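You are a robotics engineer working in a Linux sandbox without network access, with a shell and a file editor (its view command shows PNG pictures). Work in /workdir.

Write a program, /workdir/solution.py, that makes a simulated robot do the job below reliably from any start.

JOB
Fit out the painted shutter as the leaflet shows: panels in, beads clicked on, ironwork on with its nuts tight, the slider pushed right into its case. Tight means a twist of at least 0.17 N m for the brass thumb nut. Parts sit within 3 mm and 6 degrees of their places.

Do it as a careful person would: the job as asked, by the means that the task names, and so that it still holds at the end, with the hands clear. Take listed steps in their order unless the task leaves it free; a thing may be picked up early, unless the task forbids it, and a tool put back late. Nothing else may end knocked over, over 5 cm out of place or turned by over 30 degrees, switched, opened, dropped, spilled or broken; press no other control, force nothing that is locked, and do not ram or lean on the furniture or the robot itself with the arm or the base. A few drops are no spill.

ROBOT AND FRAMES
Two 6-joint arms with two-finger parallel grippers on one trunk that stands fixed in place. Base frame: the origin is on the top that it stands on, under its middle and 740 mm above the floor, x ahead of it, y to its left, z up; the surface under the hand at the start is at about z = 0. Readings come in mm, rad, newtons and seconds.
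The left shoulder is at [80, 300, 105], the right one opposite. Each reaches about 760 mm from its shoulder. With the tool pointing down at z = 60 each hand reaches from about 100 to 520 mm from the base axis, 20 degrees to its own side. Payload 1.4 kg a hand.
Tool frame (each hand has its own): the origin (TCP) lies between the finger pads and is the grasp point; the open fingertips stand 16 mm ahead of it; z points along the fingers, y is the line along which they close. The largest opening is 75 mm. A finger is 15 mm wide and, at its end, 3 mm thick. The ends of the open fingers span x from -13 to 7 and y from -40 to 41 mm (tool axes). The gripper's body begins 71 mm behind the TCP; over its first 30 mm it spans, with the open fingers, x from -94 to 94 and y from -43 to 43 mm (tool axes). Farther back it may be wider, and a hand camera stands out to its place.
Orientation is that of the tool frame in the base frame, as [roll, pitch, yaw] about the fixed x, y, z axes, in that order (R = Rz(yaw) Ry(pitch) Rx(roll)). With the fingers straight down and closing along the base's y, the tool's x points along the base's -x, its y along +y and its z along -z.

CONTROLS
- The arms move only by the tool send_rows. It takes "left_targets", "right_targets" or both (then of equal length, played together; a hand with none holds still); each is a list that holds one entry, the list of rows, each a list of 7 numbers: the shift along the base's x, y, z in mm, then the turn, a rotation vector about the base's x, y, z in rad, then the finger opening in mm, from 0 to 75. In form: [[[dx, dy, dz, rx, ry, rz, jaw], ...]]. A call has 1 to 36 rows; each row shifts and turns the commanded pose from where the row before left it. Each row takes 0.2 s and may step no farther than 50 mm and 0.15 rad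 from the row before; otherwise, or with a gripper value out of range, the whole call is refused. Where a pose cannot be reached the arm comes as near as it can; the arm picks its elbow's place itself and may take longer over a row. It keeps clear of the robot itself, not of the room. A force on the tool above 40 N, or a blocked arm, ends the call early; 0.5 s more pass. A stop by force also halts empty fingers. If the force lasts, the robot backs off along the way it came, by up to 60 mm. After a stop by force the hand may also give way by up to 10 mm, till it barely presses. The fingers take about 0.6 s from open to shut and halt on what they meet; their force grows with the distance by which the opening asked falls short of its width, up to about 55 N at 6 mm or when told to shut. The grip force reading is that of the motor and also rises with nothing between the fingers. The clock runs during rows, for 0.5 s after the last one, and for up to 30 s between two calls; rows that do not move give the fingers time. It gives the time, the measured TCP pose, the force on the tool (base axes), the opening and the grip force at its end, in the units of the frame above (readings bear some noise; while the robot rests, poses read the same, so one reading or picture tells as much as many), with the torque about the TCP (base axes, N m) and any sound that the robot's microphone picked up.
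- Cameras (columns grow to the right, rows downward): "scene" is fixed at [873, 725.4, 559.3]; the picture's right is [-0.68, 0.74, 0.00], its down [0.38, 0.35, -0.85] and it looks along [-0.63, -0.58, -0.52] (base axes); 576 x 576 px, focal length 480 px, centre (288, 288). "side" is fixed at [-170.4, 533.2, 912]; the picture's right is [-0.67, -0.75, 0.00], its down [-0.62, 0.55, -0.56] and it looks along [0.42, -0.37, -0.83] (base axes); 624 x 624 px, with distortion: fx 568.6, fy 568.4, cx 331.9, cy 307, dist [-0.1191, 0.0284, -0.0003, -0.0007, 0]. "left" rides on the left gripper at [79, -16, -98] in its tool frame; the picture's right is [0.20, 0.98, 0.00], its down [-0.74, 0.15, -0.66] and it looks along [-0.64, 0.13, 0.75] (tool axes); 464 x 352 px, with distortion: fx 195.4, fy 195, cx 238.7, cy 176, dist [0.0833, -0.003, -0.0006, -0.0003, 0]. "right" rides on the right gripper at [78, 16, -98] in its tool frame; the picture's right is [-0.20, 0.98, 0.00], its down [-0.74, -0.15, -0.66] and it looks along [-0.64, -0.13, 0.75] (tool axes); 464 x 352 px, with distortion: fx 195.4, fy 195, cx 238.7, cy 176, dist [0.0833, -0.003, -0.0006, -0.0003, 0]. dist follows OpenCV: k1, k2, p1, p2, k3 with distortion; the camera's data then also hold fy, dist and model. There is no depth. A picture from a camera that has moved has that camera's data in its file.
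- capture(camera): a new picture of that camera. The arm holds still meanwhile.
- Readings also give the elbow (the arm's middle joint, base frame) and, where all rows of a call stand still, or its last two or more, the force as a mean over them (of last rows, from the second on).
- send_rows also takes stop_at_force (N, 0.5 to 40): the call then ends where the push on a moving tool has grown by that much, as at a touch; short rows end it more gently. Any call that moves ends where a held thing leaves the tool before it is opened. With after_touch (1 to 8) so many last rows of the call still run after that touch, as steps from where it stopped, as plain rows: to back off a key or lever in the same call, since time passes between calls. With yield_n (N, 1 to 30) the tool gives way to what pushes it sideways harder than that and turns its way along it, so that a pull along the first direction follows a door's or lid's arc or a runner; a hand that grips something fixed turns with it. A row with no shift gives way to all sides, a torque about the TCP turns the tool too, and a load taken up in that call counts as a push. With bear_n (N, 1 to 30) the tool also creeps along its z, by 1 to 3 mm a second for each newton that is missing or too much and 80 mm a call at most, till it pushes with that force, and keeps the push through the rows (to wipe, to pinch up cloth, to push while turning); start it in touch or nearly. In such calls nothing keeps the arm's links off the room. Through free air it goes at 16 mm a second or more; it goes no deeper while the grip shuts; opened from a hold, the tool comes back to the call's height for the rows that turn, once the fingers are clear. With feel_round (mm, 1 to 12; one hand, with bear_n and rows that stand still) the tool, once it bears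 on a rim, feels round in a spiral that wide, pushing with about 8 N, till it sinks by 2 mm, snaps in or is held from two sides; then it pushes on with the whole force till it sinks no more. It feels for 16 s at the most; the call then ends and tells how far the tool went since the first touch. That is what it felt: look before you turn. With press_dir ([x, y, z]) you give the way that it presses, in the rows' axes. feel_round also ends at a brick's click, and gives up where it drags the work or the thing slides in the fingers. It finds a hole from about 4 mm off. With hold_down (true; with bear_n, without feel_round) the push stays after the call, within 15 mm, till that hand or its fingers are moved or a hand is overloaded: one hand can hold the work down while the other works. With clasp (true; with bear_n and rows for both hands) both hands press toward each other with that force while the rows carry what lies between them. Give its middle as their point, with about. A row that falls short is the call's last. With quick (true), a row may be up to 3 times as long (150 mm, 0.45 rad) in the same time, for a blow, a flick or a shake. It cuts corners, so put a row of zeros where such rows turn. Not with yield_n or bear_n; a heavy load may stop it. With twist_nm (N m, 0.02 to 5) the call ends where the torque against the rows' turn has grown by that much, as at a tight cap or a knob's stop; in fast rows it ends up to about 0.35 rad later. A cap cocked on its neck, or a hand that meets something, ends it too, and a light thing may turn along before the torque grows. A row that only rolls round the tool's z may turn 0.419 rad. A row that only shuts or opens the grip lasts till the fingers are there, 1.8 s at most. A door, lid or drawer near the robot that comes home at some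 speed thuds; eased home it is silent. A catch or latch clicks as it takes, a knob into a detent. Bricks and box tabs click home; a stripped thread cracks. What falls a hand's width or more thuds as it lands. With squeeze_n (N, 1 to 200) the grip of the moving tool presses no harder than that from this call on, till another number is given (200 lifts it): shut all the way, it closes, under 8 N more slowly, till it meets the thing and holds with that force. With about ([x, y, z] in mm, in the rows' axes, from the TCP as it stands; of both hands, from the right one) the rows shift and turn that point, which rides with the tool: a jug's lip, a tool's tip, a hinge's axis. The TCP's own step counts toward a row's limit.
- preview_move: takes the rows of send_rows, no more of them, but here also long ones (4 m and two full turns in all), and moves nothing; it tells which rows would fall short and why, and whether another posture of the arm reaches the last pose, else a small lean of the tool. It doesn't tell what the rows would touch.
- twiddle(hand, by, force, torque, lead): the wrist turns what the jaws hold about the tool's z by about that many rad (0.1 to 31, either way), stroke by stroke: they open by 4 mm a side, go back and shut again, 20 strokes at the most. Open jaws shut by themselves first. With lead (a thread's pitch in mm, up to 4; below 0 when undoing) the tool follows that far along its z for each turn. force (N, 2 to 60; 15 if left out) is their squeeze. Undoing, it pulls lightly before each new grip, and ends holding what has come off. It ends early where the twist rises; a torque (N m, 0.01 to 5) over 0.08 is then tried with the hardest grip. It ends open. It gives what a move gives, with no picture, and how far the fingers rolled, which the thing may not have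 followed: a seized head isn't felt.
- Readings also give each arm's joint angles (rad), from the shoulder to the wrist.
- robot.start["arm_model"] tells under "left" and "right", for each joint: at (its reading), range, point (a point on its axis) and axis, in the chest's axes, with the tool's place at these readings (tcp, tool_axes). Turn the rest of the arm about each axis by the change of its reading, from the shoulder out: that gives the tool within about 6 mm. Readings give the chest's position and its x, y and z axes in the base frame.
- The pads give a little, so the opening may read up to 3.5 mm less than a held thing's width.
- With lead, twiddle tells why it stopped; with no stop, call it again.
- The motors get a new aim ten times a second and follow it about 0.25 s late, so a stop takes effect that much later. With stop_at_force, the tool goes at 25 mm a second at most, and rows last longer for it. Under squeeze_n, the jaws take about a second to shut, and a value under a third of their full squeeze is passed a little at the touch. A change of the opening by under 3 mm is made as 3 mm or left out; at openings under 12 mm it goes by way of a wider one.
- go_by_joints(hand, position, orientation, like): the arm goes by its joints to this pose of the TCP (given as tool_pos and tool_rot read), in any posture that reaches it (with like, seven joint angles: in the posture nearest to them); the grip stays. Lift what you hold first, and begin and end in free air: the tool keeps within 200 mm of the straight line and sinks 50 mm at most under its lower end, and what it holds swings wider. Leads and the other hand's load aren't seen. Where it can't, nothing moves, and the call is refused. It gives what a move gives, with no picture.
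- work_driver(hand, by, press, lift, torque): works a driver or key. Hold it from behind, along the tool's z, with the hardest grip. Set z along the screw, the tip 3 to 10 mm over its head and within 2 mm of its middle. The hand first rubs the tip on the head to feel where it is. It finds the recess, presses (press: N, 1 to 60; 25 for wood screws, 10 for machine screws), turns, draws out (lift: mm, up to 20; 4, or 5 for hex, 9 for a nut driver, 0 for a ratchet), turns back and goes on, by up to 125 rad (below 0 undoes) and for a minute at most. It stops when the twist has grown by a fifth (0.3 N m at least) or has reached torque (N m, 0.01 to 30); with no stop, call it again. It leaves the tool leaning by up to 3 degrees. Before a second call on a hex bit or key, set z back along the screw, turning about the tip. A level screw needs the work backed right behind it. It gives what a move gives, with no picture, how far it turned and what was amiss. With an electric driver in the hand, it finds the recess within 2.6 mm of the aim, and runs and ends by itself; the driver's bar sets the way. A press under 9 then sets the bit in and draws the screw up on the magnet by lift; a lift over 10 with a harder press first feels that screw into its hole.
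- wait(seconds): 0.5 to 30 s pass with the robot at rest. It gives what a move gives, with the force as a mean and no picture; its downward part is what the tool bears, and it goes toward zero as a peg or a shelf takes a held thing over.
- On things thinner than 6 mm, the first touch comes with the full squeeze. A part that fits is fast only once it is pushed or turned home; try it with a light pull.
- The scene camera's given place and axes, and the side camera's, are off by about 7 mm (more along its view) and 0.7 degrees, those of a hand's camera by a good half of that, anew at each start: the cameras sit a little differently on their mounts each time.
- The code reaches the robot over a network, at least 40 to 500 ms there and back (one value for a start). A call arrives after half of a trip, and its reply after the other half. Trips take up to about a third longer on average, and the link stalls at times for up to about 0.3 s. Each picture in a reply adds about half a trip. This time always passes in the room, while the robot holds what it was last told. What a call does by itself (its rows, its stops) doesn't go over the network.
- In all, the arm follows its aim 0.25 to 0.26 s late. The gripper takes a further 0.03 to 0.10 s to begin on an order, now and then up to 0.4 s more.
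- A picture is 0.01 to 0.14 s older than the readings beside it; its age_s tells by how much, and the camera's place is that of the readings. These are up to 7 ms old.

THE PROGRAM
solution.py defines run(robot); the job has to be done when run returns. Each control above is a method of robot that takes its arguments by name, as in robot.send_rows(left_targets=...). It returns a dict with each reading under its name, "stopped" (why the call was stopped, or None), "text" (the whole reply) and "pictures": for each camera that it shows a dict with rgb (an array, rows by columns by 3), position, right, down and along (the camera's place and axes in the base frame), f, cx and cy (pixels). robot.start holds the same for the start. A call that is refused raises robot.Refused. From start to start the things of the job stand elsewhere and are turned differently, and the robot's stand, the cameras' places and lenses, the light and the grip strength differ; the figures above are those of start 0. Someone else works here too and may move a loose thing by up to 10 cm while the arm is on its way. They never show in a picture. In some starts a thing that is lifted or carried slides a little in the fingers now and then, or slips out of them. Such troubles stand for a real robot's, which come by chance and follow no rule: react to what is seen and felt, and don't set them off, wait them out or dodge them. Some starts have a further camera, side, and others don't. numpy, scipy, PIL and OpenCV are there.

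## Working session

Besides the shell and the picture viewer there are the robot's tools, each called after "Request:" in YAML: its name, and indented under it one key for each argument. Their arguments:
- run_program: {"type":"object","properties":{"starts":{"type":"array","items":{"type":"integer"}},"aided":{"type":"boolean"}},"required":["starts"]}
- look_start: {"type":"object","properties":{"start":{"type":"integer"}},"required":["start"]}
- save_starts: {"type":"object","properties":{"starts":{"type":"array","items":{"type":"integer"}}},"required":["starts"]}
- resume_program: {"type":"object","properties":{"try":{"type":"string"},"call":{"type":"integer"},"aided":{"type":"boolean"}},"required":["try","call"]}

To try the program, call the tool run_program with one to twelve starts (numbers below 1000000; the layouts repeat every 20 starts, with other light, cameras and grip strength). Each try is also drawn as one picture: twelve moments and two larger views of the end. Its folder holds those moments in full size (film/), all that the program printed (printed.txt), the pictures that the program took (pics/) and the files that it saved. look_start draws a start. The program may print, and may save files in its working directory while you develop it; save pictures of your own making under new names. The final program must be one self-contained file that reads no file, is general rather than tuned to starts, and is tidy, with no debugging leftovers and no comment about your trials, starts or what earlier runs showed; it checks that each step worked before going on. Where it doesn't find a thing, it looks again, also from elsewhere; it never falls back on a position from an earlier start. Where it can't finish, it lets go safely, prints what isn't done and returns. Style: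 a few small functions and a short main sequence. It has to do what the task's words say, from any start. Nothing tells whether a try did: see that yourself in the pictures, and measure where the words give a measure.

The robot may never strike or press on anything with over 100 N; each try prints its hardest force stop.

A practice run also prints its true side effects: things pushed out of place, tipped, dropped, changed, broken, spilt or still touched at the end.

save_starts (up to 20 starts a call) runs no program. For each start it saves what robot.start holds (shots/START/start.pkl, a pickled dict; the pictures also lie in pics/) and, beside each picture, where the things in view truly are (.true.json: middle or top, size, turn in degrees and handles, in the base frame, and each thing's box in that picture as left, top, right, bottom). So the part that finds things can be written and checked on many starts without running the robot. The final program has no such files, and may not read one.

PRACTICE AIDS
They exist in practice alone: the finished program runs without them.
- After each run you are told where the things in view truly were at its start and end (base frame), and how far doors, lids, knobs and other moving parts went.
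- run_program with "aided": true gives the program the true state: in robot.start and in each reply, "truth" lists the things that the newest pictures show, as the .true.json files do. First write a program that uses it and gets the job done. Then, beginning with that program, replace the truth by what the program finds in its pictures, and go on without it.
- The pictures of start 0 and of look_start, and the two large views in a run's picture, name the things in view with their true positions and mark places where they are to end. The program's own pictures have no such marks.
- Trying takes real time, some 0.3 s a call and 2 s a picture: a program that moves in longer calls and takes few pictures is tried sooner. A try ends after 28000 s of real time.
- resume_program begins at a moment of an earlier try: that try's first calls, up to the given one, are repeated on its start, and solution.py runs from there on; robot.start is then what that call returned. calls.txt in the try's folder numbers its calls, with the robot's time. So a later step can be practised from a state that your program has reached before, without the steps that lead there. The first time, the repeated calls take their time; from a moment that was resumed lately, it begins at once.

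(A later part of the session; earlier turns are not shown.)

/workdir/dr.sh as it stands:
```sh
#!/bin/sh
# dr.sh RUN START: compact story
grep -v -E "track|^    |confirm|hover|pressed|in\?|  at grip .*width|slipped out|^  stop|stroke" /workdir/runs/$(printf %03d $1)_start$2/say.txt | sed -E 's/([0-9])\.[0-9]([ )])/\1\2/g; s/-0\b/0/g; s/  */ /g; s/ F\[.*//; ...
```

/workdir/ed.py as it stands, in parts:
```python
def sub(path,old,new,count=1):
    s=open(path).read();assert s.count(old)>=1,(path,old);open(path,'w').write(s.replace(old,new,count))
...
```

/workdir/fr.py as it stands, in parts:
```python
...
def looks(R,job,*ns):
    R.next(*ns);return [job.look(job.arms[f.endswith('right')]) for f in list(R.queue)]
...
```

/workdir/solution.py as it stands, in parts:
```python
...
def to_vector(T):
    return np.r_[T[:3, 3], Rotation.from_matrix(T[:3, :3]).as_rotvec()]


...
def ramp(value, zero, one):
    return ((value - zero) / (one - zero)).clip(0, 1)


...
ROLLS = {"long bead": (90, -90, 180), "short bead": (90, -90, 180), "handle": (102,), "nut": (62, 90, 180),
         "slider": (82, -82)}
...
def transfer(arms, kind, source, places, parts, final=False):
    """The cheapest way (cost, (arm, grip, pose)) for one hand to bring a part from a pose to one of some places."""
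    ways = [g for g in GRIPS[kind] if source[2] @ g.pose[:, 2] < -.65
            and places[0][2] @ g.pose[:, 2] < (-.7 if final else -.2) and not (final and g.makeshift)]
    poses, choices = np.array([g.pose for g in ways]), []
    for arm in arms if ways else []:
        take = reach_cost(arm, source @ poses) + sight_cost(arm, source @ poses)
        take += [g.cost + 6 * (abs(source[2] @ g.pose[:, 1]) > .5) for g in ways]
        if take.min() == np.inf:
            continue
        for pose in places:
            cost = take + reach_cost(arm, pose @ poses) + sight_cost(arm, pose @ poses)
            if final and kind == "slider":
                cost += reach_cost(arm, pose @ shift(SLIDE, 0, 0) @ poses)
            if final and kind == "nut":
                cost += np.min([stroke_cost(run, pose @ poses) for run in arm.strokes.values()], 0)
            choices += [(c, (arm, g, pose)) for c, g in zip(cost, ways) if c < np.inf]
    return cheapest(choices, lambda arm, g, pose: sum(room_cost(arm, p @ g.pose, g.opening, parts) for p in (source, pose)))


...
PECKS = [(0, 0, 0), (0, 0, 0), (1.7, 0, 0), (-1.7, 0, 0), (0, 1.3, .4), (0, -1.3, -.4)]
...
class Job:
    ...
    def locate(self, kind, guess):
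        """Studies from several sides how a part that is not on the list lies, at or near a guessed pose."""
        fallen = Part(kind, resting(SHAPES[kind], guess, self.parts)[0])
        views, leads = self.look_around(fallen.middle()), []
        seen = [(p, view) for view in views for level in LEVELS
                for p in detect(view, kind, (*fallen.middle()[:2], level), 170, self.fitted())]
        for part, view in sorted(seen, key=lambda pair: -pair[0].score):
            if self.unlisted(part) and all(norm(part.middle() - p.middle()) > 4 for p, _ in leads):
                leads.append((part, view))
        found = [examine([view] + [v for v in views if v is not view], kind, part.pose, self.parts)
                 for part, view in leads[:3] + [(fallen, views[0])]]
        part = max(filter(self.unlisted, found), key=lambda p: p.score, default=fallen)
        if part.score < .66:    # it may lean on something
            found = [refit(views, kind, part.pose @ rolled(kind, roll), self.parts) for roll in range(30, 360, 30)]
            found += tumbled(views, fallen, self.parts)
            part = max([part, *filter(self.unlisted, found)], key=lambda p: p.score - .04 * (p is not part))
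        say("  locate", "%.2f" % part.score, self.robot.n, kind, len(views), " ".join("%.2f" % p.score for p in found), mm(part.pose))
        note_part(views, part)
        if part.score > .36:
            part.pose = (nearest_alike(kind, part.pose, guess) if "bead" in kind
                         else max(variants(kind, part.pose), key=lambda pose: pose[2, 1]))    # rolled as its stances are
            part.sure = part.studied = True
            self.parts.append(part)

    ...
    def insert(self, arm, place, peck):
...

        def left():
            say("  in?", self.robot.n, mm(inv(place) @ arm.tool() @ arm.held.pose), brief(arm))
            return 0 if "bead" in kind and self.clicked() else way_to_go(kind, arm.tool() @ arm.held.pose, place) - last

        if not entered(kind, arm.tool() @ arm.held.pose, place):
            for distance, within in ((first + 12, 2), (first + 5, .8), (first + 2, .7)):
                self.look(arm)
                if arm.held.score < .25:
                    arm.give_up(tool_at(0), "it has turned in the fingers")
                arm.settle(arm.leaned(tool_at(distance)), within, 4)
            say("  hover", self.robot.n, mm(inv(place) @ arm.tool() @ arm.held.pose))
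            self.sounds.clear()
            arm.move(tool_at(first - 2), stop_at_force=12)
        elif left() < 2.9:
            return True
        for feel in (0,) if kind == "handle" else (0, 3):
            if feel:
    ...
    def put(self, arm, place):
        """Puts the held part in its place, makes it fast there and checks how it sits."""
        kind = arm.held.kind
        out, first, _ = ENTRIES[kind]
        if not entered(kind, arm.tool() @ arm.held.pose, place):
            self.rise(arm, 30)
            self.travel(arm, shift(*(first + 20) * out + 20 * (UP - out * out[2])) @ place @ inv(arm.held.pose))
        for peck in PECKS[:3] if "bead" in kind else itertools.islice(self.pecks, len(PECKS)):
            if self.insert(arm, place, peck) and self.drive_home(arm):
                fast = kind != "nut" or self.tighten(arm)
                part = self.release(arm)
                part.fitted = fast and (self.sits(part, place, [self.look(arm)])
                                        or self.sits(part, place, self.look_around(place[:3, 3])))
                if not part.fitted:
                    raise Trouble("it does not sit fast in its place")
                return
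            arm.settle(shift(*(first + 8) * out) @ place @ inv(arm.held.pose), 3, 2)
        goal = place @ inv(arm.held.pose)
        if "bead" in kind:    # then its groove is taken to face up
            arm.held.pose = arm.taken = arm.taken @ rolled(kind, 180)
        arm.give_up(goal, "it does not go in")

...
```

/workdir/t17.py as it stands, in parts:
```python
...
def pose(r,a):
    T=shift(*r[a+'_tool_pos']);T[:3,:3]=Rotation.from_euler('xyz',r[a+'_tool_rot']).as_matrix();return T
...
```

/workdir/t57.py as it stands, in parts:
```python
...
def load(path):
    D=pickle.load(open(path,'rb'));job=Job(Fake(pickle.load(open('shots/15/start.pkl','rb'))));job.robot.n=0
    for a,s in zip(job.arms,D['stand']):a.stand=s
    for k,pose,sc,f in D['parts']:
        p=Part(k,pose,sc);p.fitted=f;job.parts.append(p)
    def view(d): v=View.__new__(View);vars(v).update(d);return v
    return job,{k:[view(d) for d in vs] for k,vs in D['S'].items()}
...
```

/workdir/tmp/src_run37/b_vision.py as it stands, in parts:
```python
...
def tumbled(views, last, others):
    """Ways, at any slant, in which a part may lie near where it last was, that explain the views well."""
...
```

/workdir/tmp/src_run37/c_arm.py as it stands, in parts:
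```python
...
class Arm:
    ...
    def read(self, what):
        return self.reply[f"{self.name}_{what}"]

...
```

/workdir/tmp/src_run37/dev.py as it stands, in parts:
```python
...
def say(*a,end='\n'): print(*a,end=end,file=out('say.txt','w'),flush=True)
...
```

```bash
cd /workdir && cat > t76.py <<'E'
import glob,re,collections,sys
C=collections.defaultdict(list)
for run in (16,23,25,28,37):
    for d in sorted(glob.glob('runs/%03d_start*'%run)):
        L=open(d+'/say.txt').read()
        for b in re.split(r'\n(?=[a-z])',L):
            m=re.match(r'([a-z ]+) \d+ (\w+) tilt (-?\d+) cost ([\d.]+).*-> \((\S+) (\S+)',b)
            if m and 'hover' in b and 'INJECT' not in b:
                k=(m[1],m[2],m[6]) if m[1]=='short bead' else (m[1],)
                C[k].append((b.count('hover'),'does not go' in b,m[3],m[4],d[5:8]+':'+d.split('start')[1]))
for k in sorted(C):print(k,len(C[k]),' '.join('%d%s(t%s c%s %s)'%(n,'!'*f,t,c,d) for n,f,t,c,d in C[k] if n>1))
E
python t76.py; sed -n '/^slider 950/,/^slider 1081/p' runs/037_start137/say.txt | grep -v "    track" | cut -c1-130 | awk 'NR<14||NR>26'
```

```text
('case',) 30 2(t35 c1.4 016:40) 2(t-20 c0.4 016:44) 2(t35 c1.4 037:123)
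('handle',) 31 6!(t-5 c0.1 016:40) 2(t0 c0.0 023:75) 2(t-20 c0.8 037:123)
('hinge',) 73 2(t-5 c0.0 016:47)
('long bead',) 138 3!(t0 c0.0 023:75)
('nut',) 150 2(t10 c1.5 016:46) 2(t10 c1.4 016:48) 2(t20 c2.8 016:58) 2(t20 c2.7 016:58) 2(t10 c1.4 023:75) 2(t10 c1.4 023:82) 5(t10 c1.3 023:83) 2(t10 c1.4 023:96) 2(t10 c1.4 037:122) 2(t10 c1.4 037:123) 2(t10 c1.4 037:127) 2(t20 c1.9 037:130) 2(t10 c1.9 037:135)
('panel',) 68 
('short bead', 'left', '-145.0') 20 3!(t40 c1.8 016:41) 2(t-20 c1.0 016:47) 2(t-20 c1.0 025:107) 3!(t40 c1.8 037:121) 3!(t-20 c1.1 037:127)
('short bead', 'left', '-25.0') 28 
('short bead', 'left', '145.0') 39 
('short bead', 'left', '25.0') 29 
('short bead', 'right', '-145.0') 22 3!(t0 c0.0 016:41) 3!(t10 c0.1 025:119) 3!(t0 c0.0 037:121) 3!(t0 c0.0 037:127)
('short bead', 'right', '-25.0') 7 
('short bead', 'right', '145.0') 6 
('short bead', 'right', '25.0') 4 
('slider',) 30 5!(t30 c1.0 037:137)
slider 950 right tilt 30 cost 1.0 (184.9 -317.1 9.0 -0.0 -0.0 -90.2) -> (-93.0 -150.0 40.5 0.0 0.0 -90.0)
  confirm 952 0.62 (-0.3 0.1 -0.0 -0.0 0.1 0.2) 0.17
  confirm 954 0.62 (-0.9 0.2 -0.0 -0.0 0.1 0.1) 0.00
  at grip (0.3 0.6 1.0 -0.0 -0.0 0.0) width 14.9 (0.0 0.1 0.5 0.2 -0.0 -0.1)
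  SLID (-1.4 -0.2 2.2 -0.2 -13.0 -3.8) 0.39 0.62
  hover 973 (115.8 0.1 0.8 -0.1 -0.7 0.1)
  in? 976 (82.6 -9.2 13.0 -2.6 -11.6 -1.8) F[-0.1 -8.7 -8.1] w14.6 
  in? 977 (81.3 -9.4 11.9 -2.9 -13.9 -2.3) F[-2.1 -7.4 -1.1] w14.6 went since the first touch: [0.2, 2.2, -3.0]
  in? 979 (81.6 -10.7 19.8 -2.8 -18.5 -3.1) F[-0.1 -8.4 -3.5] w14.6 
  hover 990 (112.3 -0.6 0.1 -0.0 -0.0 -0.1)
  in? 993 (-21.1 6.8 1.9 1.7 -1.0 -0.2) F[ 0.4 -0.5  2. ] w14.6 
  in? 994 (-59.6 3.0 7.2 1.2 -6.0 -0.4) F[ 0.1 -0.5 -0.4] w14.6 went since the first touch: [-0.9, 8.6, -0.2] / row 6: it sank and
  in? 996 (-60.6 0.7 -0.3 1.0 3.9 0.6) F[-0.7 -3.2  3.5] w14.6 
  in? 1044 (-4.9 8.9 5.1 1.5 -3.7 -0.2) F[ 1.4 -6.5  5. ] w14.9 stops so far: 1, the hardest at 48 N
  hover 1058 (113.5 -0.9 0.4 0.1 -0.2 0.3)
  in? 1061 (96.7 0.6 15.9 -1.3 -13.9 -1.1) F[ 0.7 -9.9 -8. ] w14.8 stops so far: 1, the hardest at 48 N
  in? 1062 (92.5 -5.9 20.4 4.6 -17.1 -2.4) F[ 0.7 -2.2 -1.9] w14.9 went since the first touch: [-6.5, 6.8, 0.8] / stops so far: 1,
  in? 1064 (88.9 -4.3 30.9 4.0 -22.6 -4.0) F[ 0.6 -3.7  2.8] w14.9 stops so far: 1, the hardest at 48 N
  TROUBLE 1066 it does not go in F[ 0.1  0.  -1.7] w14.9 stops so far: 1, the hardest at 48 N
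  set down 1071 (0.0 -0.0 3.0 -0.2 -0.1 0.4) F[-0.6  1.1  1.4] w14.9 stops so far: 1, the hardest at 48 N / row 1: FORCE
  locate 0.69 1081 slider 3 0.68 0.69 0.41 0.00 (-81.4 -301.4 13.3 -61.5 64.4 -75.6)
slider 1081 right tilt -10 cost 2.7 (-81.4 -301.4 13.3 -61.5 64.4 -75.6) -> (-93.8 -320.0 10.1 -10.2 10.2 -89.6)
```

```bash
cd /workdir && sed -n '/^slider 950/,/^slider 1081/p' runs/037_start137/say.txt | grep -v -E "SLID|confirm" | cut -c1-84 | sed -n 3,42p; python - <<'E'
import pickle
L=pickle.load(open('/workdir/runs/037_start137/looks.pkl','rb'));print([k['n'] for k in L if 955<k['n']<1082])
E
```

```text
    track 0.39 0.62 (-1.4 -0.2 2.2 -0.2 -13.0 -3.8)
    track 0.57 0.57 (-0.1 -0.0 0.0 0.0 0.2 -0.6)
    track 0.52 0.52 (-0.0 0.0 0.1 -0.0 -0.0 -0.3)
  hover 973 (115.8 0.1 0.8 -0.1 -0.7 0.1)
  in? 976 (82.6 -9.2 13.0 -2.6 -11.6 -1.8) F[-0.1 -8.7 -8.1] w14.6 
  in? 977 (81.3 -9.4 11.9 -2.9 -13.9 -2.3) F[-2.1 -7.4 -1.1] w14.6 went since the fi
  in? 979 (81.6 -10.7 19.8 -2.8 -18.5 -3.1) F[-0.1 -8.4 -3.5] w14.6 
    track 0.24 0.36 (-1.6 -0.0 0.3 -0.1 1.7 2.3)
    track 0.27 0.27 (-0.6 -0.1 -0.1 0.2 0.4 -1.9)
    track 0.28 0.28 (-0.6 -0.1 -0.1 0.1 0.1 -0.9)
  hover 990 (112.3 -0.6 0.1 -0.0 -0.0 -0.1)
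  in? 993 (-21.1 6.8 1.9 1.7 -1.0 -0.2) F[ 0.4 -0.5  2. ] w14.6 
  in? 994 (-59.6 3.0 7.2 1.2 -6.0 -0.4) F[ 0.1 -0.5 -0.4] w14.6 went since the first
  in? 996 (-60.6 0.7 -0.3 1.0 3.9 0.6) F[-0.7 -3.2  3.5] w14.6 
  in? 998 (68.8 2.6 -1.6 2.4 11.2 0.3) F[-2.2  1.6 15.6] w14.6 stops so far: 1, the 
  in? 1000 (16.6 12.1 10.5 2.2 -8.1 -0.6) F[-0.1 -5.5 17.8] w14.8 stops so far: 1, t
  in? 1001 (-88.0 -21.1 9.2 -3.0 -2.9 -0.7) F[-2.4 -1.5 -1.5] w14.8 went since the f
  in? 1003 (-73.7 -19.8 -1.2 -3.5 3.8 0.1) F[-1.2 -1.2 -1.3] w14.8 stops so far: 1, 
    track 0.13 0.46 (-1.8 0.1 -5.2 0.0 -3.2 -3.8)
    track 0.47 0.57 (-1.1 -0.2 -0.5 0.4 7.6 -2.3)
    track 0.58 0.58 (-0.2 0.0 -0.0 -0.1 -0.1 0.1)
  hover 1017 (117.9 3.2 0.9 0.5 -0.7 0.0)
  in? 1020 (108.1 5.0 20.9 -0.2 -13.6 -0.9) F[ 0.6 -6.  -1.6] w14.9 stops so far: 1,
  in? 1021 (4.0 1.6 18.7 0.2 -4.0 -0.5) F[ 0.   0.2 -1.4] w14.9 went since the first
  in? 1023 (-11.0 3.6 19.0 0.6 -4.7 0.1) F[ 0.8 -1.7  4.6] w14.9 stops so far: 1, th
    track 0.16 0.50 (-1.8 -0.0 -3.3 0.0 -0.9 -0.8)
    track 0.48 0.48 (0.1 -0.0 -0.1 -0.0 0.2 -0.4)
    track 0.47 0.47 (0.1 0.0 -0.1 -0.0 -0.2 -0.5)
  hover 1038 (117.6 1.9 0.8 0.3 -1.1 -0.7)
  in? 1041 (113.2 5.7 19.1 0.2 -13.3 -0.8) F[-0.1 -7.6 -2.5] w14.9 stops so far: 1, 
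  in? 1042 (95.2 0.9 22.4 3.0 -16.3 -2.8) F[ 0.7 -0.4 -0.8] w14.9 went since the fir
  in? 1044 (-4.9 8.9 5.1 1.5 -3.7 -0.2) F[ 1.4 -6.5  5. ] w14.9 stops so far: 1, the
    track 0.32 0.33 (1.4 0.0 -0.2 0.0 -0.1 -0.4)
    track 0.27 0.37 (1.4 0.3 0.1 -0.2 -2.9 2.4)
    track 0.47 0.47 (0.8 0.2 0.1 -0.1 -0.3 1.1)
  hover 1058 (113.5 -0.9 0.4 0.1 -0.2 0.3)
  in? 1061 (96.7 0.6 15.9 -1.3 -13.9 -1.1) F[ 0.7 -9.9 -8. ] w14.8 stops so far: 1, 
  in? 1062 (92.5 -5.9 20.4 4.6 -17.1 -2.4) F[ 0.7 -2.2 -1.9] w14.9 went since the fi
  in? 1064 (88.9 -4.3 30.9 4.0 -22.6 -4.0) F[ 0.6 -3.7  2.8] w14.9 stops so far: 1, 
  TROUBLE 1066 it does not go in F[ 0.1  0.  -1.7] w14.9 stops so far: 1, the hardes
[962, 964, 969, 982, 984, 987, 1006, 1008, 1013, 1026, 1029, 1034, 1047, 1050, 1054, 1069, 1077, 1079, 1081]
```

```bash
cd /workdir && python rp.py 37 137 962,969,987,1013,1034,1054 | tail -1; grep -A7 -h "^slider" runs/0{23,25,37}_start*/say.txt | grep -E "track" | awk 'NR%3==1{print $2,$3,$8,$9}' | tr '\n' ';'
```

```text
0.67 0.76 -1.0 0.8);0.64 0.64 0.6 0.2);0.81 0.81 1.2 0.0);0.48 0.48 -0.3 -0.4);0.59 0.59 -0.0 0.3);0.71 0.71 0.1 0.6);0.80 0.80 0.4 0.1);0.69 0.72 -0.0 0.3);0.70 0.70 0.5 -0.5);0.63 0.66 1.2 0.6);0.67 0.68 -0.7 0.2);0.63 0.63 0.6 -0.0);0.87 0.87 -0.5 0.5);0.46 0.46 0.7 0.3);0.68 0.68 0.5 0.1);0.83 0.83 -0.7 0.7);0.52 0.52 -0.0 -0.3);0.52 0.52 0.3 -0.1);0.66 0.66 -0.5 0.2);
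```

View /workdir/v/a.png

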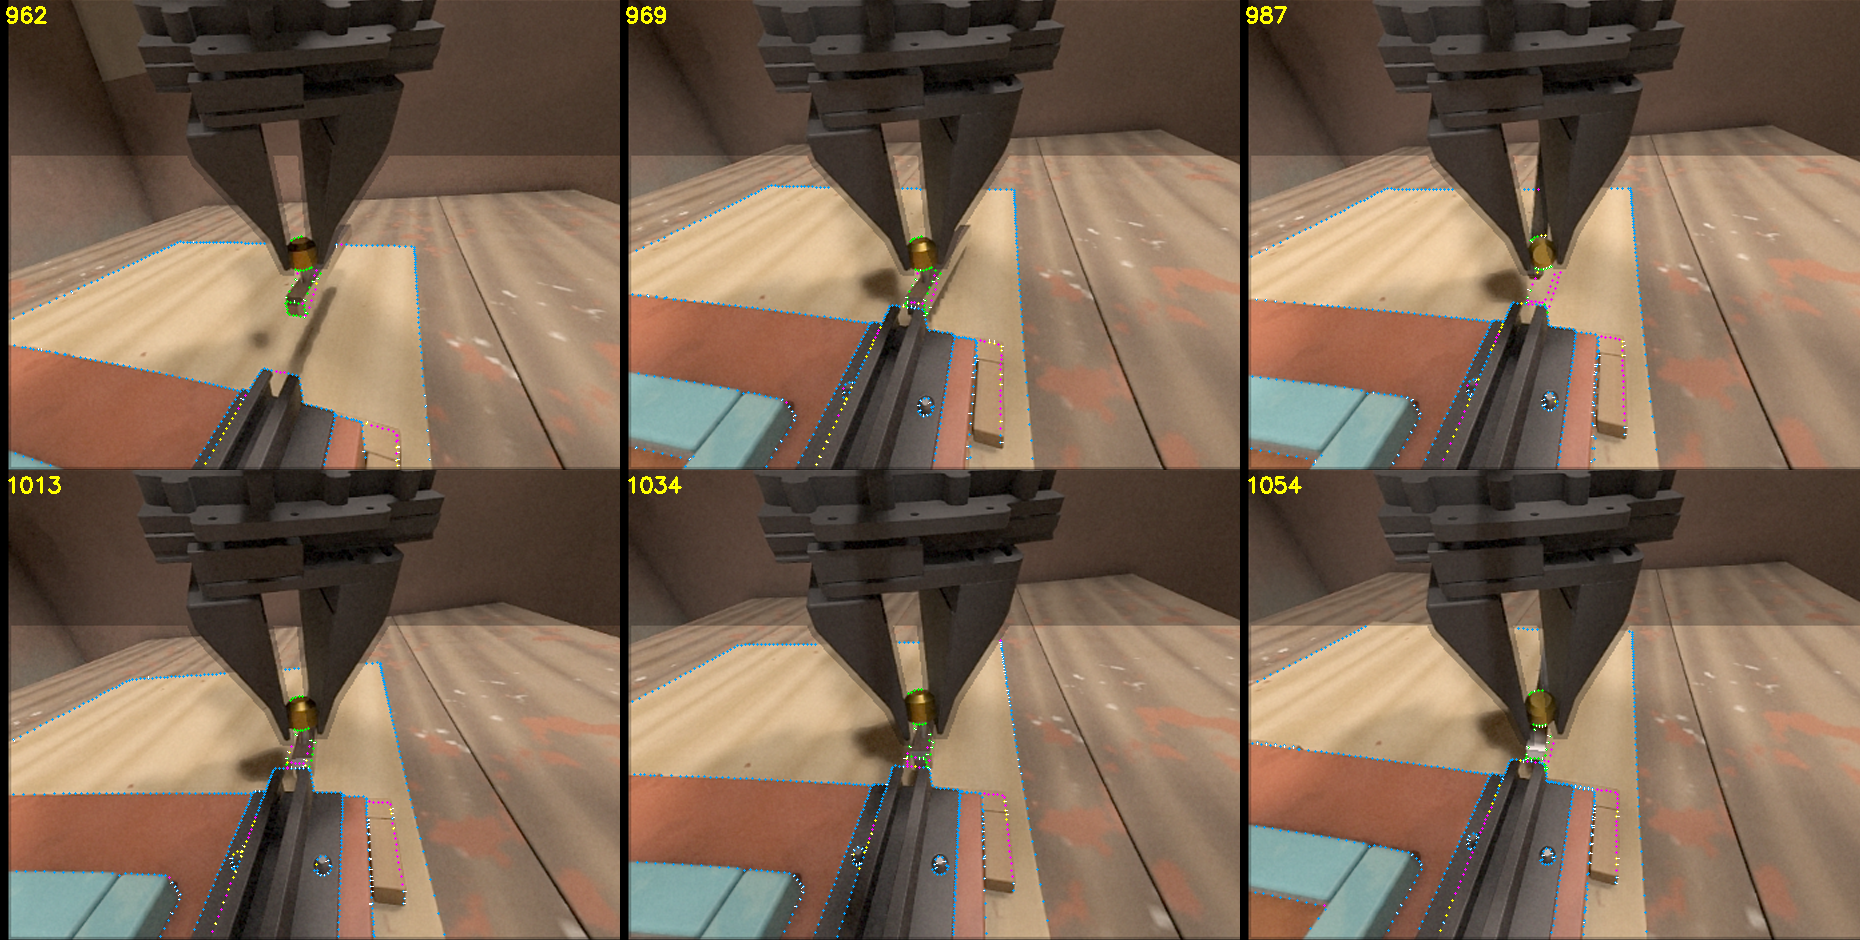

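```bash
cd /workdir && for s in 123 130; do echo "== $s"; W=120 ./dr.sh 37 $s | grep -v -E "mistrust|^ down|SLID" | grep -B2 -A3 TROUBLE | cut -c1-110 | head -36; done; echo == 125; grep -B7 -A12 ASTRAY runs/037_start125/say.txt | grep -v track | cut -c1-200
```

```text
== 123
 locate 0.73 384 short bead 3 (-171 183 2 -2 -4 62)
short bead 384 left tilt -30 cost 4 (-171 183 2 -2 -4 62) -> (-90 120 36 0 0 90)
 at grip (38 -14 -55 -29 1 65) TROUBLE 398 the hand does not get to it
 locate 0.75 405 short bead 3 (-172 183 3 -1 -4 62)
short bead 405 left tilt -15 cost 5 (-172 183 3 -1 -4 62) -> (-90 120 36 0 0 90)
short bead 423 left tilt 0 cost 0 (-89 119 36 0 0 90) -> (0 145 36 0 0 0)
--
hinge 455 left tilt 30 cost 1 (154 288 8 0 0 -89) -> (103 -125 36 0 0 -90)
 rolled? 0.21 0.12 0.04 0.12 0.63 0.57 0.13 0.09 0.15 (103 -126 44 -14 14 -89)
 TROUBLE 491 it has missed its stud and rolled in the fingers
 locate 0.74 508 hinge 3 (169 -38 9 0 0 -89)
hinge 508 left tilt 30 cost 3 (169 -38 9 0 0 -89) -> (103 -125 36 0 0 -90)
 rolled? 0.89 0.86 0.36 0.11 0.13 0.06 0.30 0.20 0.17 (103 -125 37 0 0 -90)
== 130
hinge 436 left tilt 15 cost 1 (152 380 8 0 0 83) -> (103 125 36 0 0 -90)
 rolled? 0.48 0.25 0.26 0.41 0.59 0.49 0.34 0.32 0.31 (101 123 42 -14 13 -87)
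 TROUBLE 464 it has missed its stud and rolled in the fingers
 locate 0.82 481 hinge 3 (184 278 8 0 0 90)
hinge 481 left tilt -10 cost 1 (184 278 8 0 0 90) -> (103 125 36 0 0 -90)
 rolled? 0.33 0.31 0.65 0.66 0.66 0.61 0.59 0.40 0.29 (104 123 46 -15 10 -90)
 TROUBLE 505 it has missed its stud and rolled in the fingers
 locate 0.83 521 hinge 3 (88 279 8 0 0 -133)
hinge 521 left tilt 15 cost 0 (88 279 8 0 0 -133) -> (103 125 36 0 0 -90)
 rolled? 0.81 0.70 0.35 0.30 0.25 0.12 0.10 0.12 0.08 (101 124 38 0 0 -89)
== 125
  at grip (-0.3 0.2 -0.0 -0.0 -0.2 0.0) width 22.6 (-0.7 0.1 -0.4 0.0 -0.1 0.2)
  hover 617 (-0.1 -0.5 12.5 0.1 -0.1 0.2)
  in? 620 (1.9 -1.1 7.8 -0.5 -0.5 -0.2) F[-1.1  1.  10.1] w22.3 
  in? 621 (1.9 -0.6 3.1 -0.0 2.5 -1.2) F[ 3.4 -5.   7.2] w22.4 went since the first touch: [0.3, -1.4, -5.6]
  stroke 31 2 ASTRAY (1.7 -4.1 -1.9 -4.2 -4.8 0.2) F[-1.5 -3.5  0. ] w22.7 
strokes 0 False {''}
  TROUBLE 628 it does not sit fast in its place F[-1.2 -0.8 -1.4] w74.6 
  locate 0.74 635 nut 3 0.42 0.44 0.37 0.41 0.35 0.34 0.40 0.26 0.35 0.42 0.38 0.73 0.74 0.72 0.51 0.74 0.74 0.72 0.70 0.71 0.72 0.72 (88.2 -124.9 46.3 1.2 0.7 -2.6)
nut 635 right tilt 10 cost 1.3 (88.2 -124.9 46.3 1.4 0.2 37.4) -> (88.3 -125.0 39.7 0.0 0.0 40.0)
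  confirm 637 0.76 (-0.5 -0.3 -0.0 0.0 -0.0 -0.4) 0.00
  confirm 639 0.64 (-0.0 0.0 -0.1 0.0 0.0 0.4) 0.00
  at grip (0.2 0.2 -0.0 -0.0 -0.1 -0.1) width 22.2 (0.2 -0.6 0.6 0.0 -0.3 -0.1)
  in? 643 (0.0 -0.4 6.5 1.4 -0.3 -2.5) F[-0.5  0.4 -0.4] w22.2 
  stroke 33 1 [1][1][1][0][1][1]
  stop 6 -0.01 (-0.6 -0.7 -0.6 0.7 -0.0 3.4) F[1.1 0.1 0.7] w22.9 row 3: the torque grew by the amount asked [1]0.03 0.02 0.00 0.02 [1][1]
  stop 9 0.32 (-0.8 -1.4 -0.3 -0.7 -0.3 -2.7) F[0.5 0.  2.5] w22.4  [0]0.08 0.11 0.09 0.07 0.15 0.10 0.23 0.33 strokes 9 True {''}
  result 687 0.79 1.00 (0.1 0.3 0.1 0.0 -0.1 -0.0)
```

```bash
cd /workdir && cat > tmp/p.py <<'E'
from ed import *
sub(D,'''            if final and kind == "slider":
''','''            if final and kind == "short bead":    # it has little play between the long ones, and a long reach is shaky
                cost += 4 * ramp(norm((pose - arm.stand)[:2, 3]), 460, 500)
            if final and kind == "slider":
''')
sub(J,'''                if arm.held.score < .25:
''','''                slid = norm(to_vector(arm.held.pose @ arm.grasp.pose)[3:]) > .12
                if arm.held.score < .25 or slid and kind == "slider":
''')
sub(J,'''        for peck in PECKS[:3] if "bead" in kind else itertools.islice(self.pecks, len(PECKS)):
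''','''        tries = 1 if kind == "slider" else len(PECKS)    # a slider that catches swings round in the fingers
        for peck in PECKS[:4] if "bead" in kind else itertools.islice(self.pecks, tries):
''')
sub(J,'''            found += tumbled(views, fallen, self.parts)
''','''            found = [p for p in found + tumbled(views, fallen, self.parts) if kind in ROLLS or p.pose[2, 2] > 0]
''')
E
PYTHONPATH=. python tmp/p.py; python fin.py; awk 'length>120{print FILENAME": "FNR": "length}' solution.py | wc -l; sed -n 140,454p src/b_vision.py
```

```text
1799 lines, longest 127
21
    """Normal equations for a small move of a shape in the camera's axes; per flank, points that fit and all points."""
    points, normal, moves, sides, flank = outline(view, shape, pose, scene, creases)
    offset, merit = find_edges(view, view.pixels(points), normal, sides, reach)
    jacobian = np.c_[moves, np.cross(points, moves)]
    weight = merit / (1 + (offset / max(reach / 3, .7)) ** 2) * np.where((sides == BENCH).any(1), .3, 1)
    agreement = ramp(merit, 0, .45) * np.exp(-(offset / 1.5) ** 2)
    telling = np.where((sides[:, 0] != sides[:, 1]) | (sides[:, 0] == ANY), 1, .25)
    tally = np.array([np.bincount(flank, agreement * telling, 3), np.bincount(flank, telling, 3)])
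    return jacobian.T @ (jacobian * weight[:, None]), jacobian.T @ (weight * offset), tally


def adjoint(T):
    """Turns a small move in T's own axes into one in the axes that T is given in."""
    R = T[:3, :3]
    return np.block([[R, np.cross(T[:3, 3], R.T).T], [np.zeros((3, 3)), R]])


def scene_of(view, parts):
    back = inv(view.pose)
    return [(SHUTTER, back)] + [(p.shape, back @ p.pose) for p in parts]


def fit_camera(view, expected, doubt, parts, reaches):
    """Refines a camera's pose by the edges of the shutter and of the fitted parts.

    Returns its new covariance and the share of the shutter's edges that fit.
    """
    prior, known = inv(doubt), [0] + [i + 1 for i, p in enumerate(parts) if p.fitted]
    for reach in reaches:
        scene = scene_of(view, parts)
        hs, bs, tallies = zip(*(edge_terms(view, *scene[i], scene, reach) for i in known))
        doubt = inv(prior + sum(hs))
        view.pose = view.pose @ from_vector(-doubt @ (sum(bs) + prior @ to_vector(inv(expected) @ view.pose)))
    return doubt, tallies[0][0].sum() / (tallies[0][1].sum() + 20)


def fit_part(views, part, others, doubt, reaches=(8, 5, 3, 2, 2), about=None):
    """Refines a part's pose by its edges and scores it. Its doubt is about its own origin, or about another pose."""
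    first = part.pose
    axes = adjoint(inv(shift(*first[:3, 3]) if about is None else about) @ first)
    prior = axes.T @ np.diag(doubt ** -2.) @ axes
    for reach in reaches:
        H, g, tally = prior.copy(), -prior @ to_vector(inv(first) @ part.pose), 0
        for view in views:
            scene = scene_of(view, others + [part])
            h, b, counts = edge_terms(view, *scene[-1], scene, reach, True)
            link = adjoint(scene[-1][1])
            H, g, tally = H + link.T @ h @ link, g + link.T @ b, tally + counts
        part.pose = part.pose @ from_vector(np.linalg.solve(H, g))
    good, count = tally
    part.score = good.sum() / (count.sum() + 3) * ((good + .5) / (count + .5))[:2].min() ** .5
    part.whole = count[:2].min() > 1.5
    return part


# ---------------------------------------------------------------- finding things


def likeness(colour, material):
    """From 0 to 1: how much each colour looks like the material."""
    light, red, blue = np.moveaxis(colour, -1, 0)
    if material == TEAL:
        return ramp(red, 0, -.2)
    if material == RED:
        return ramp(red, .25, .4) * ramp(blue, -.55, -.45)
    if material == ORANGE:
        return ramp(red, .3, .45) * ramp(blue, -.25, -.4)
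    if material == BRASS:
        return ramp(blue, -.5, -.75) * ramp(red, .62, .5)
    if material == STEEL:    # it mirrors the room, so it is known only by standing out
        around = cv2.medianBlur((colour * 60 + 80).clip(0, 255).astype(np.uint8), 21)
        return ramp(norm(colour - (around - 79.5) / 60, axis=-1), .06, .2)
    return ramp(blue, -.22, -.13) * ramp(abs(red - .05), .25, .15) * ramp(light, 2.2, 2.05)


def shaded(colour, material):
    """From 0 to 1: whether each colour may be the material in deep shade."""
    hue = ramp(colour[..., 2], -.35, -.55) if material == BRASS else material == BLACK
    return hue * ramp(colour[..., 0], 1.65, 1.5)


def top_view(view, middle, half, z, cell):
    """Colours of a square of the level z from above, where they are seen, and the square's corner."""
    corner = np.subtract(middle, half)
    xs, ys = (corner[i] + np.arange(0, 2 * half, cell) for i in (0, 1))
    grid = np.stack([*np.meshgrid(xs, ys), np.full((len(ys), len(xs)), z)], -1)
    pixels = view.pixels(carry(inv(view.pose), grid))
    return tint(view.colours(pixels)), view.shows(pixels), corner


def white_balance(views):
    """Gains for red, green and blue that give the board its known colour."""
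    points = box(range(-140, 221, 20), np.r_[-440:-239:20, 240:441:20], [BOARD])
    pixels = [view.pixels(carry(inv(view.pose), points)) for view in views]
    seen = np.vstack([view.colours(u[None])[0][view.shows(u)] for view, u in zip(views, pixels)])
    return (BOARD_RGB / np.median(seen, 0)).astype(np.float32)


def stencil(solids, degrees, cell, rim):
    """+1 inside the plans of solids turned by an angle, -1 in a band around them, each summing to one."""
    half = int((norm(np.vstack(solids)[:, :2], axis=1).max() + rim) / cell + 2)
    x = np.arange(-half, half + 1) * cell
    hulls = [ConvexHull(carry(spot(0, 0, 0, degrees), corners)[:, :2]).equations for corners in solids]
    gap = np.min([np.max([a * x + b * x[:, None] + c for a, b, c in hull], 0) for hull in hulls], 0)
    inside, band = gap < .5, (gap > rim / 3) & (gap < rim)
    return (inside / inside.sum() - band / band.sum()).astype(np.float32)


def best_matches(layers, angles, cell, rim, least, most):
    """Peaks (score, x, y, degrees) of the match between top views and their solids, best first."""
    scores = np.array([np.min([cv2.filter2D(image.astype(np.float32), -1, stencil(solids, a, cell, rim),
                                            borderType=cv2.BORDER_CONSTANT) for image, solids in layers], 0)
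                       for a in angles])
    best = cv2.GaussianBlur(scores.max(0), (0, 0), 1)
    peaks = np.argwhere((best > least) & (best >= cv2.dilate(best, np.ones((13, 13)))))
    return sorted(((best[r, c], c * cell, r * cell, angles[scores[:, r, c].argmax()]) for r, c in peaks))[::-1][:most]


def shutter_match(views, middle, half, angles):
    """The pose of the red frame that best explains the views."""
    image = 0
    for view in views:
        colour, seen, corner = top_view(view, middle, half, TOP, 3)
        red = likeness(colour, RED)
        image = image + seen * (red - (1 - red) * ramp(colour[..., 2], -.2, -.3) * ramp(colour[..., 0], 1.9, 2.1))
    found = best_matches([(image, [corners for corners, _ in SHUTTER.solids[:5]])], angles, 3, 24, 0, 1)
    _, x, y, degrees = found[0] if found else (0, half, half, 0)
    return spot(corner[0] + x, corner[1] + y, 0, degrees)


def camera_guesses(view, doubt):
    """Poses that a camera may have, the more the greater the doubt, each also shifted to where the shutter is seen."""
    expected, count = view.pose, 6 if np.trace(doubt[3:, 3:]) < .006 else 24
    for d in [np.zeros(6), *np.random.default_rng(0).multivariate_normal(np.zeros(6), doubt, count)]:
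        probe = copy.copy(view)
        probe.pose = expected @ from_vector(d)
        yield probe.pose
        yield inv(shutter_match([probe], (0, 0), 330, range(-14, 15, 2))) @ probe.pose


def ground(points, parts=()):
    """Heights of what lies uppermost at some points."""
    eye = np.r_[points[:, :2].mean(0), 5000]
    scene = [(SHUTTER, shift(*-eye))] + [(p.shape, shift(*-eye) @ p.pose) for p in parts]
    return (1 - cast(scene, points * (1, 1, 0) - eye)[0].clip(max=1)) * eye[2]


def resting(shape, pose, parts):
    """The poses in which a shape may rest about there: level, and aslant where it lies across an edge."""
    middle, skin = carry(pose, shape.middle), carry(pose, shape.skin)
    under = ground(skin, parts)
    poses = [shift(0, 0, np.sort(under)[len(under) // 2] - skin[:, 2].min() + shape.corners[:, 2].min()) @ pose]
    if np.ptp(under) > 2:
        lift, a, b = linprog([1, 0, 0], -np.c_[np.ones(len(skin)), (skin - middle)[:, :2]], skin[:, 2] - under,
                             bounds=[(None, None), (-.5, .5), (-.5, .5)]).x
        poses.append(shift(*middle) @ from_vector([0, 0, lift, *np.arctan([b, -a]), 0]) @ shift(*-middle) @ pose)
    return poses


def on_sight_line(view, seen, kind, degrees, roll, parts):
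    """Resting poses of a part, so turned and rolled, whose middle the camera sees where it sees a point."""
    shape, sight, poses = SHAPES[kind], view.pose[:3, 3] - seen, []
    for level in (BOARD, 0, 25, 45):
        pose = spot(0, 0, level, degrees) @ laid(kind, roll)
        middle = carry(pose, shape.middle)
        pose = shift(*seen + sight * (middle - seen)[2] / sight[2] - middle) @ pose
        for guess in resting(shape, pose, parts):
            higher = carry(guess, shape.middle)[2] - middle[2]
            guess = shift(*sight[:2] * higher / sight[2], 0) @ guess
            if abs(higher) < 11 and all(apart(guess, other) > 2 for other in poses):
                poses.append(guess)
    return poses


def inside_score(views, part):
    """From 0 to 1: whether the part's body has its colour and enough of it is in view."""
    mix, score = np.random.default_rng(0), 1.
    for material in set(part.shape.materials) - {STEEL, ANY}:
        points = np.vstack([mix.dirichlet(np.full(len(corners), 1.5 / len(corners)), 60) @ corners
                            for corners, m in part.shape.solids if m == material])
        pixels = [view.pixels(carry(inv(view.pose) @ part.pose, points)) for view in views]
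        seen = np.array([view.shows(u) for view, u in zip(views, pixels)])
        colour = np.array([tint(view.colours(u[None])[0]) for view, u in zip(views, pixels)])
        like = np.maximum(likeness(colour, material), shaded(colour, material))
        score *= ramp(seen.mean(1).max(), .1, .4) * ramp((like * seen).sum() / (seen.sum() + 1), .1, .6)
    return score


def refit(views, kind, pose, others):
    """A part that lies about there, fitted and scored. Only several views can tell its height and its slant."""
    part = Part(kind, pose)
    doubt = spread((8, 8, .4), (.3, .3, 8)) if part.level() else spread((8, 8, 2), (5, 5, 8))
    fit_part(views, part, others, doubt, (5, 3, 3, 2, 2) if kind == "nut" else (8, 5, 3, 2, 2))
    if len(views) > 1:
        fit_part(views, part, others, spread(2, 3), (5, 3, 2, 2))
    buried = ramp(ground(part.core()) - part.core()[:, 2], 4, 10).mean()
    part.score *= inside_score(views, part) * ramp(buried, .45, .2)
    return part


def examine(views, kind, pose, others):
    """The part that best fits the views, of those that lie about there in any of the ways that look much alike."""
    ways = {"hinge": [(degrees, 0) for degrees in (0, 90, 180, 270)], "case": [(0, 0), (180, 0)],
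            "long bead": [(0, 0), (0, 90)], "short bead": [(0, 0), (0, 90)],
            "nut": [(0, 0), (0, 180)] + list(itertools.product(range(0, 360, 20), (62, 90)))}
    found, seen = [Part(kind, pose)], carry(pose, SHAPES[kind].middle)
    far = norm(views[0].pose[:3, 3] - seen) > 290
    for degrees, roll in ways.get(kind, [(0, stance(kind, pose))]):
        found += [refit(views, kind, guess, others)
                  for guess in on_sight_line(views[0], seen, kind, heading(pose) + degrees, roll, others)]
        if kind == "nut" and len(views) == 1 and (far or not .2 < max(p.score for p in found) < .68):
            break
    return max(found, key=lambda p: p.score * (1 if p.pose[2, 2] > .998 else .93))


def coverage(views, shape, point, others):
    """A function that tells, for poses of a shape near a point, how much of its colour they cover in the views."""
    chance, corner = np.random.default_rng(0), np.r_[point[:2] - 140, -10]
    cells = np.moveaxis(np.indices((70, 70, 28)), 0, -1) * 4. + corner
    columns, votes = cells.reshape(-1, 28, 3), []
    buried = (ground(columns[:, 0], others).reshape(70, 70, 1) - cells[..., 2]).clip(-8, 8)
    for view in views:
        there = carry(inv(view.pose), columns)
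        pixels, scene = view.pixels(there), scene_of(view, others)
        seen = view.shows(pixels) & np.stack([cast(scene, there[:, k])[0] > .98 for k in range(28)], 1)
        colour, material = tint(view.colours(pixels)), shape.materials[0]
        like = np.maximum(2 * ramp(likeness(colour, material), 0, .5), 1.2 * shaded(colour, material))
        votes.append((seen * (like - 1)).reshape(buried.shape))
    body = np.vstack([chance.dirichlet(np.full(len(c), 1.5 / len(c)), 3000) @ c for c, _ in shape.solids])
    areas = [len(np.unique(np.delete(body, axis, 1) // 3, axis=0)) for axis in range(3)]
    body = chance.choice(body[np.unique(body // 5, axis=0, return_index=True)[1]], 100)

    def covered(poses):
        points = np.moveaxis(poses[:, :3, :3] @ body.T + poses[:, :3, 3:] - corner[:, None], 1, 0) / 4
        total = -sum(areas) * map_coordinates(buried, points, order=1, cval=8).clip(0).mean(1)
        for view, vote in zip(views, votes):
            sight = unit(view.pose[:3, 3] - poses[:, :3, 3])[:, None] @ poses[:, :3, :3]
            total += abs(sight[:, 0]) @ areas * map_coordinates(vote, points, order=1).mean(1)
        return total

    return covered


def climb(covered, kind, point):
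    """Unlike poses of a part near a point that cover much of its colour, found by many random climbs."""
    chance, leads = np.random.default_rng(0), []
    state = np.c_[chance.uniform(-100, 100, (600, 3)) * (1, 1, .25) + (*point[:2], 30), chance.normal(0, (1, 1, 2), (600, 3))]
    poses, scores = np.tile(np.eye(4), (600, 1, 1)), np.full(600, -np.inf)
    for k, step in enumerate(np.geomspace(1.5, .1, 120)):
        tried, moved = state + step * chance.normal(0, spread(12, 20), state.shape), poses.copy()
        moved[:, :3, :3] = Rotation.from_rotvec(tried[:, 3:]).as_matrix()
        moved[:, :3, 3] = tried[:, :3] - moved[:, :3, :3] @ SHAPES[kind].middle
        score = covered(moved)
        better = score > scores
        state[better], poses[better], scores[better] = tried[better], moved[better], score[better]
        if k == 20:    # all go on from the best spots, each in its own turn
            state[:, :3], scores[:] = chance.choice(state[np.argsort(-scores)[:20], :3], 600), -np.inf
    for pose in poses[np.argsort(-scores)[:300]]:
        if len(leads) < 16 and all(apart(nearest_alike(kind, pose, lead), lead) > 16 for lead in leads):
            leads.append(pose)
    return leads


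def tumbled(views, last, others):
    """Ways, at any slant, in which a part may lie near where it last was, that explain the views well."""
    kind, shape, chance = last.kind, last.shape, np.random.default_rng(0)
    covered = coverage([view.without(others, shape.materials[0]) for view in views], shape, last.middle(), others)
    leads, centred = climb(covered, kind, last.middle()), shift(*-shape.middle)

    def fitted(pose):
        pose = fit_part(views, Part(kind, pose), others, spread(8, 16), (10, 10, 8, 6, 6, 4)).pose
        part = refit(views, kind, pose, others)
        part.score *= ramp(covered(part.pose[None])[0] / max(covered(leads[0][None])[0], 1), .15, .5)
        part.score *= .7 if part.pose[2, 2] < 0 and kind not in ROLLS else 1    # flat parts seldom turn over
        return part

    def propped(degrees, slant):
        pose = spot(*carry(leads[0], shape.middle), degrees) @ from_vector([0, 0, 0, *slant]) @ centred
        skin = carry(pose, shape.skin)
        return shift(0, 0, (ground(skin, others) - skin[:, 2]).max().clip(0, 10)) @ pose

    leads += [leads[0] @ inv(centred) @ spot(0, 0, 0, degrees) @ centred @ rolled(kind, roll)
              for degrees in range(0, 360, 90) for roll in (0, 180)]
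    found = list(map(fitted, leads))
    for degrees in sorted(range(-180, 180, 20), key=abs):    # its shadow may have misled the climbs as to its turn
        if max(p.score for p in found) < .6:
            found += [fitted(propped(heading(last.pose) + degrees, slant)) for slant in box((-.4, 0, .4), (-.3, 0, .3), [0])]
    best = max(found, key=lambda p: p.score)
    return [best] + [fitted(best.pose @ from_vector(d)) for d in chance.normal(0, spread(3, 5), (10, 6))]


def plan_layers(view, kind, roll, middle, half, fitted):
    """For each material of a part: how much the view from above looks like it, and the part's low solids of it."""
    layers = []
    for material in set(SHAPES[kind].materials) - {ANY}:
        solids = [carry(laid(kind, roll), corners) for corners, m in SHAPES[kind].solids if m == material]
        height = solids[0][:, 2].mean()
        colour, seen, _ = top_view(view.without(fitted, material), middle[:2], half, middle[2] + height + 1, 2)
        layers.append((likeness(colour, material) * seen, [c for c in solids if c[:, 2].mean() < height + 12]))
    return layers


def detect(view, kind, middle, half, fitted):
    """Loose parts of one kind that the view shows on or near a level square, best first."""
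    found = []
    for roll in (0, *ROLLS[kind]) if kind in ("handle", "slider") else [0]:
        layers = plan_layers(view, kind, roll, middle, half, fitted)
        angles = range(0, 1 if kind == "nut" else 180 if kind in TWO_WAY and not roll else 360, 6)
        if min(image.sum() for image, _ in layers) > 20:
            poses = [spot(*np.add(middle, (x - half, y - half, 0)), degrees) @ laid(kind, roll)
                     for _, x, y, degrees in best_matches(layers, angles, 2, 12, .25, 3 if roll else 6)]
            found += [examine([view], kind, pose, fitted) for pose in poses if pose[0, 3] < 300]
    return sorted((p for p in found if p.pose[0, 3] < 260), key=lambda p: -p.score)
```

```bash
cd /workdir && wc solution.py && awk 'length>120{print FILENAME": "FNR": "length}' src/*.py | head -40 && cat fin.py | head -60
```

```text
 1798 12429 94551 solution.py
src/b_vision.py: 386: 126
src/b_vision.py: 426: 125
src/c_arm.py: 15: 121
src/c_arm.py: 57: 123
src/c_arm.py: 62: 125
src/c_arm.py: 143: 127
src/c_arm.py: 236: 123
src/c_arm.py: 304: 129
src/d_plan.py: 174: 124
src/d_plan.py: 178: 121
src/d_plan.py: 187: 122
src/d_plan.py: 191: 122
src/d_plan.py: 234: 125
src/d_plan.py: 239: 122
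src/dev.py: 16: 147
src/dev.py: 17: 190
src/dev.py: 22: 151
src/dev.py: 37: 139
src/dev.py: 50: 164
src/dev.py: 55: 167
src/dev.py: 57: 160
src/dev.py: 59: 554
src/dev.py: 72: 190
src/e_job.py: 41: 126
src/e_job.py: 88: 122
src/e_job.py: 156: 123
src/e_job.py: 173: 123
src/e_job.py: 174: 122
src/e_job.py: 194: 134
src/e_job.py: 198: 121
src/e_job.py: 211: 127
src/e_job.py: 252: 122
src/e_job.py: 406: 122
src/e_job.py: 462: 122
src/e_job.py: 497: 130
src/vis0.py: 17: 131
src/vis0.py: 26: 122
src/vis0.py: 33: 123
src/vis0.py: 38: 130
src/vis0.py: 39: 181
"""Builds the final solution: python fin.py [OUT]"""
import ast,sys,re
src=''.join(open(f'/workdir/src/{n}.py').read() for n in ('a_model','b_vision','c_arm','d_plan','e_job','f_run'))
DEV=('say','note_held','note_part','after_tight')
def dev(n):
    if isinstance(n,ast.Expr) and isinstance(n.value,ast.Call) and getattr(n.value.func,'id','') in DEV: return True
    return isinstance(n,ast.If) and not n.orelse and all(dev(b) for b in n.body)
drop=set()
for n in ast.walk(ast.parse(src)):
    if isinstance(n,ast.stmt) and dev(n): drop|=set(range(n.lineno,n.end_lineno+1))
s='\n'.join(l for i,l in enumerate(src.split('\n'),1) if i not in drop)
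s=s.replace('cost, move = plan(','_, move = plan(')
s=re.sub(r'\n{4,}','\n\n\n',s).rstrip()+'\n'
assert not re.search(r'\b(say|mm|brief)\(|robot\.n\b',s)
open(sys.argv[1] if len(sys.argv)>1 else '/workdir/solution.py','w').write(s)
print(len(s.split('\n')),'lines, longest',max(map(len,s.split('\n'))))
```

```bash
cd /workdir && for f in a_model b_vision c_arm d_plan e_job f_run; do diff tmp/src_run37/$f.py src/$f.py; done | head -150
```

```text
166a167,168
>             if final and kind == "short bead":    # it has little play between the long ones, and a long reach is shaky
>                 cost += 4 * ramp(norm((pose - arm.stand)[:2, 3]), 460, 500)
192c192
<             found += tumbled(views, fallen, self.parts)
---
>             found = [p for p in found + tumbled(views, fallen, self.parts) if kind in ROLLS or p.pose[2, 2] > 0]
353c353,354
<                 if arm.held.score < .25:
---
>                 slid = norm(to_vector(arm.held.pose @ arm.grasp.pose)[3:]) > .12
>                 if arm.held.score < .25 or slid and kind == "slider":
436c437,438
<         for peck in PECKS[:3] if "bead" in kind else itertools.islice(self.pecks, len(PECKS)):
---
>         tries = 1 if kind == "slider" else len(PECKS)    # a slider that catches swings round in the fingers
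>         for peck in PECKS[:4] if "bead" in kind else itertools.islice(self.pecks, tries):
```

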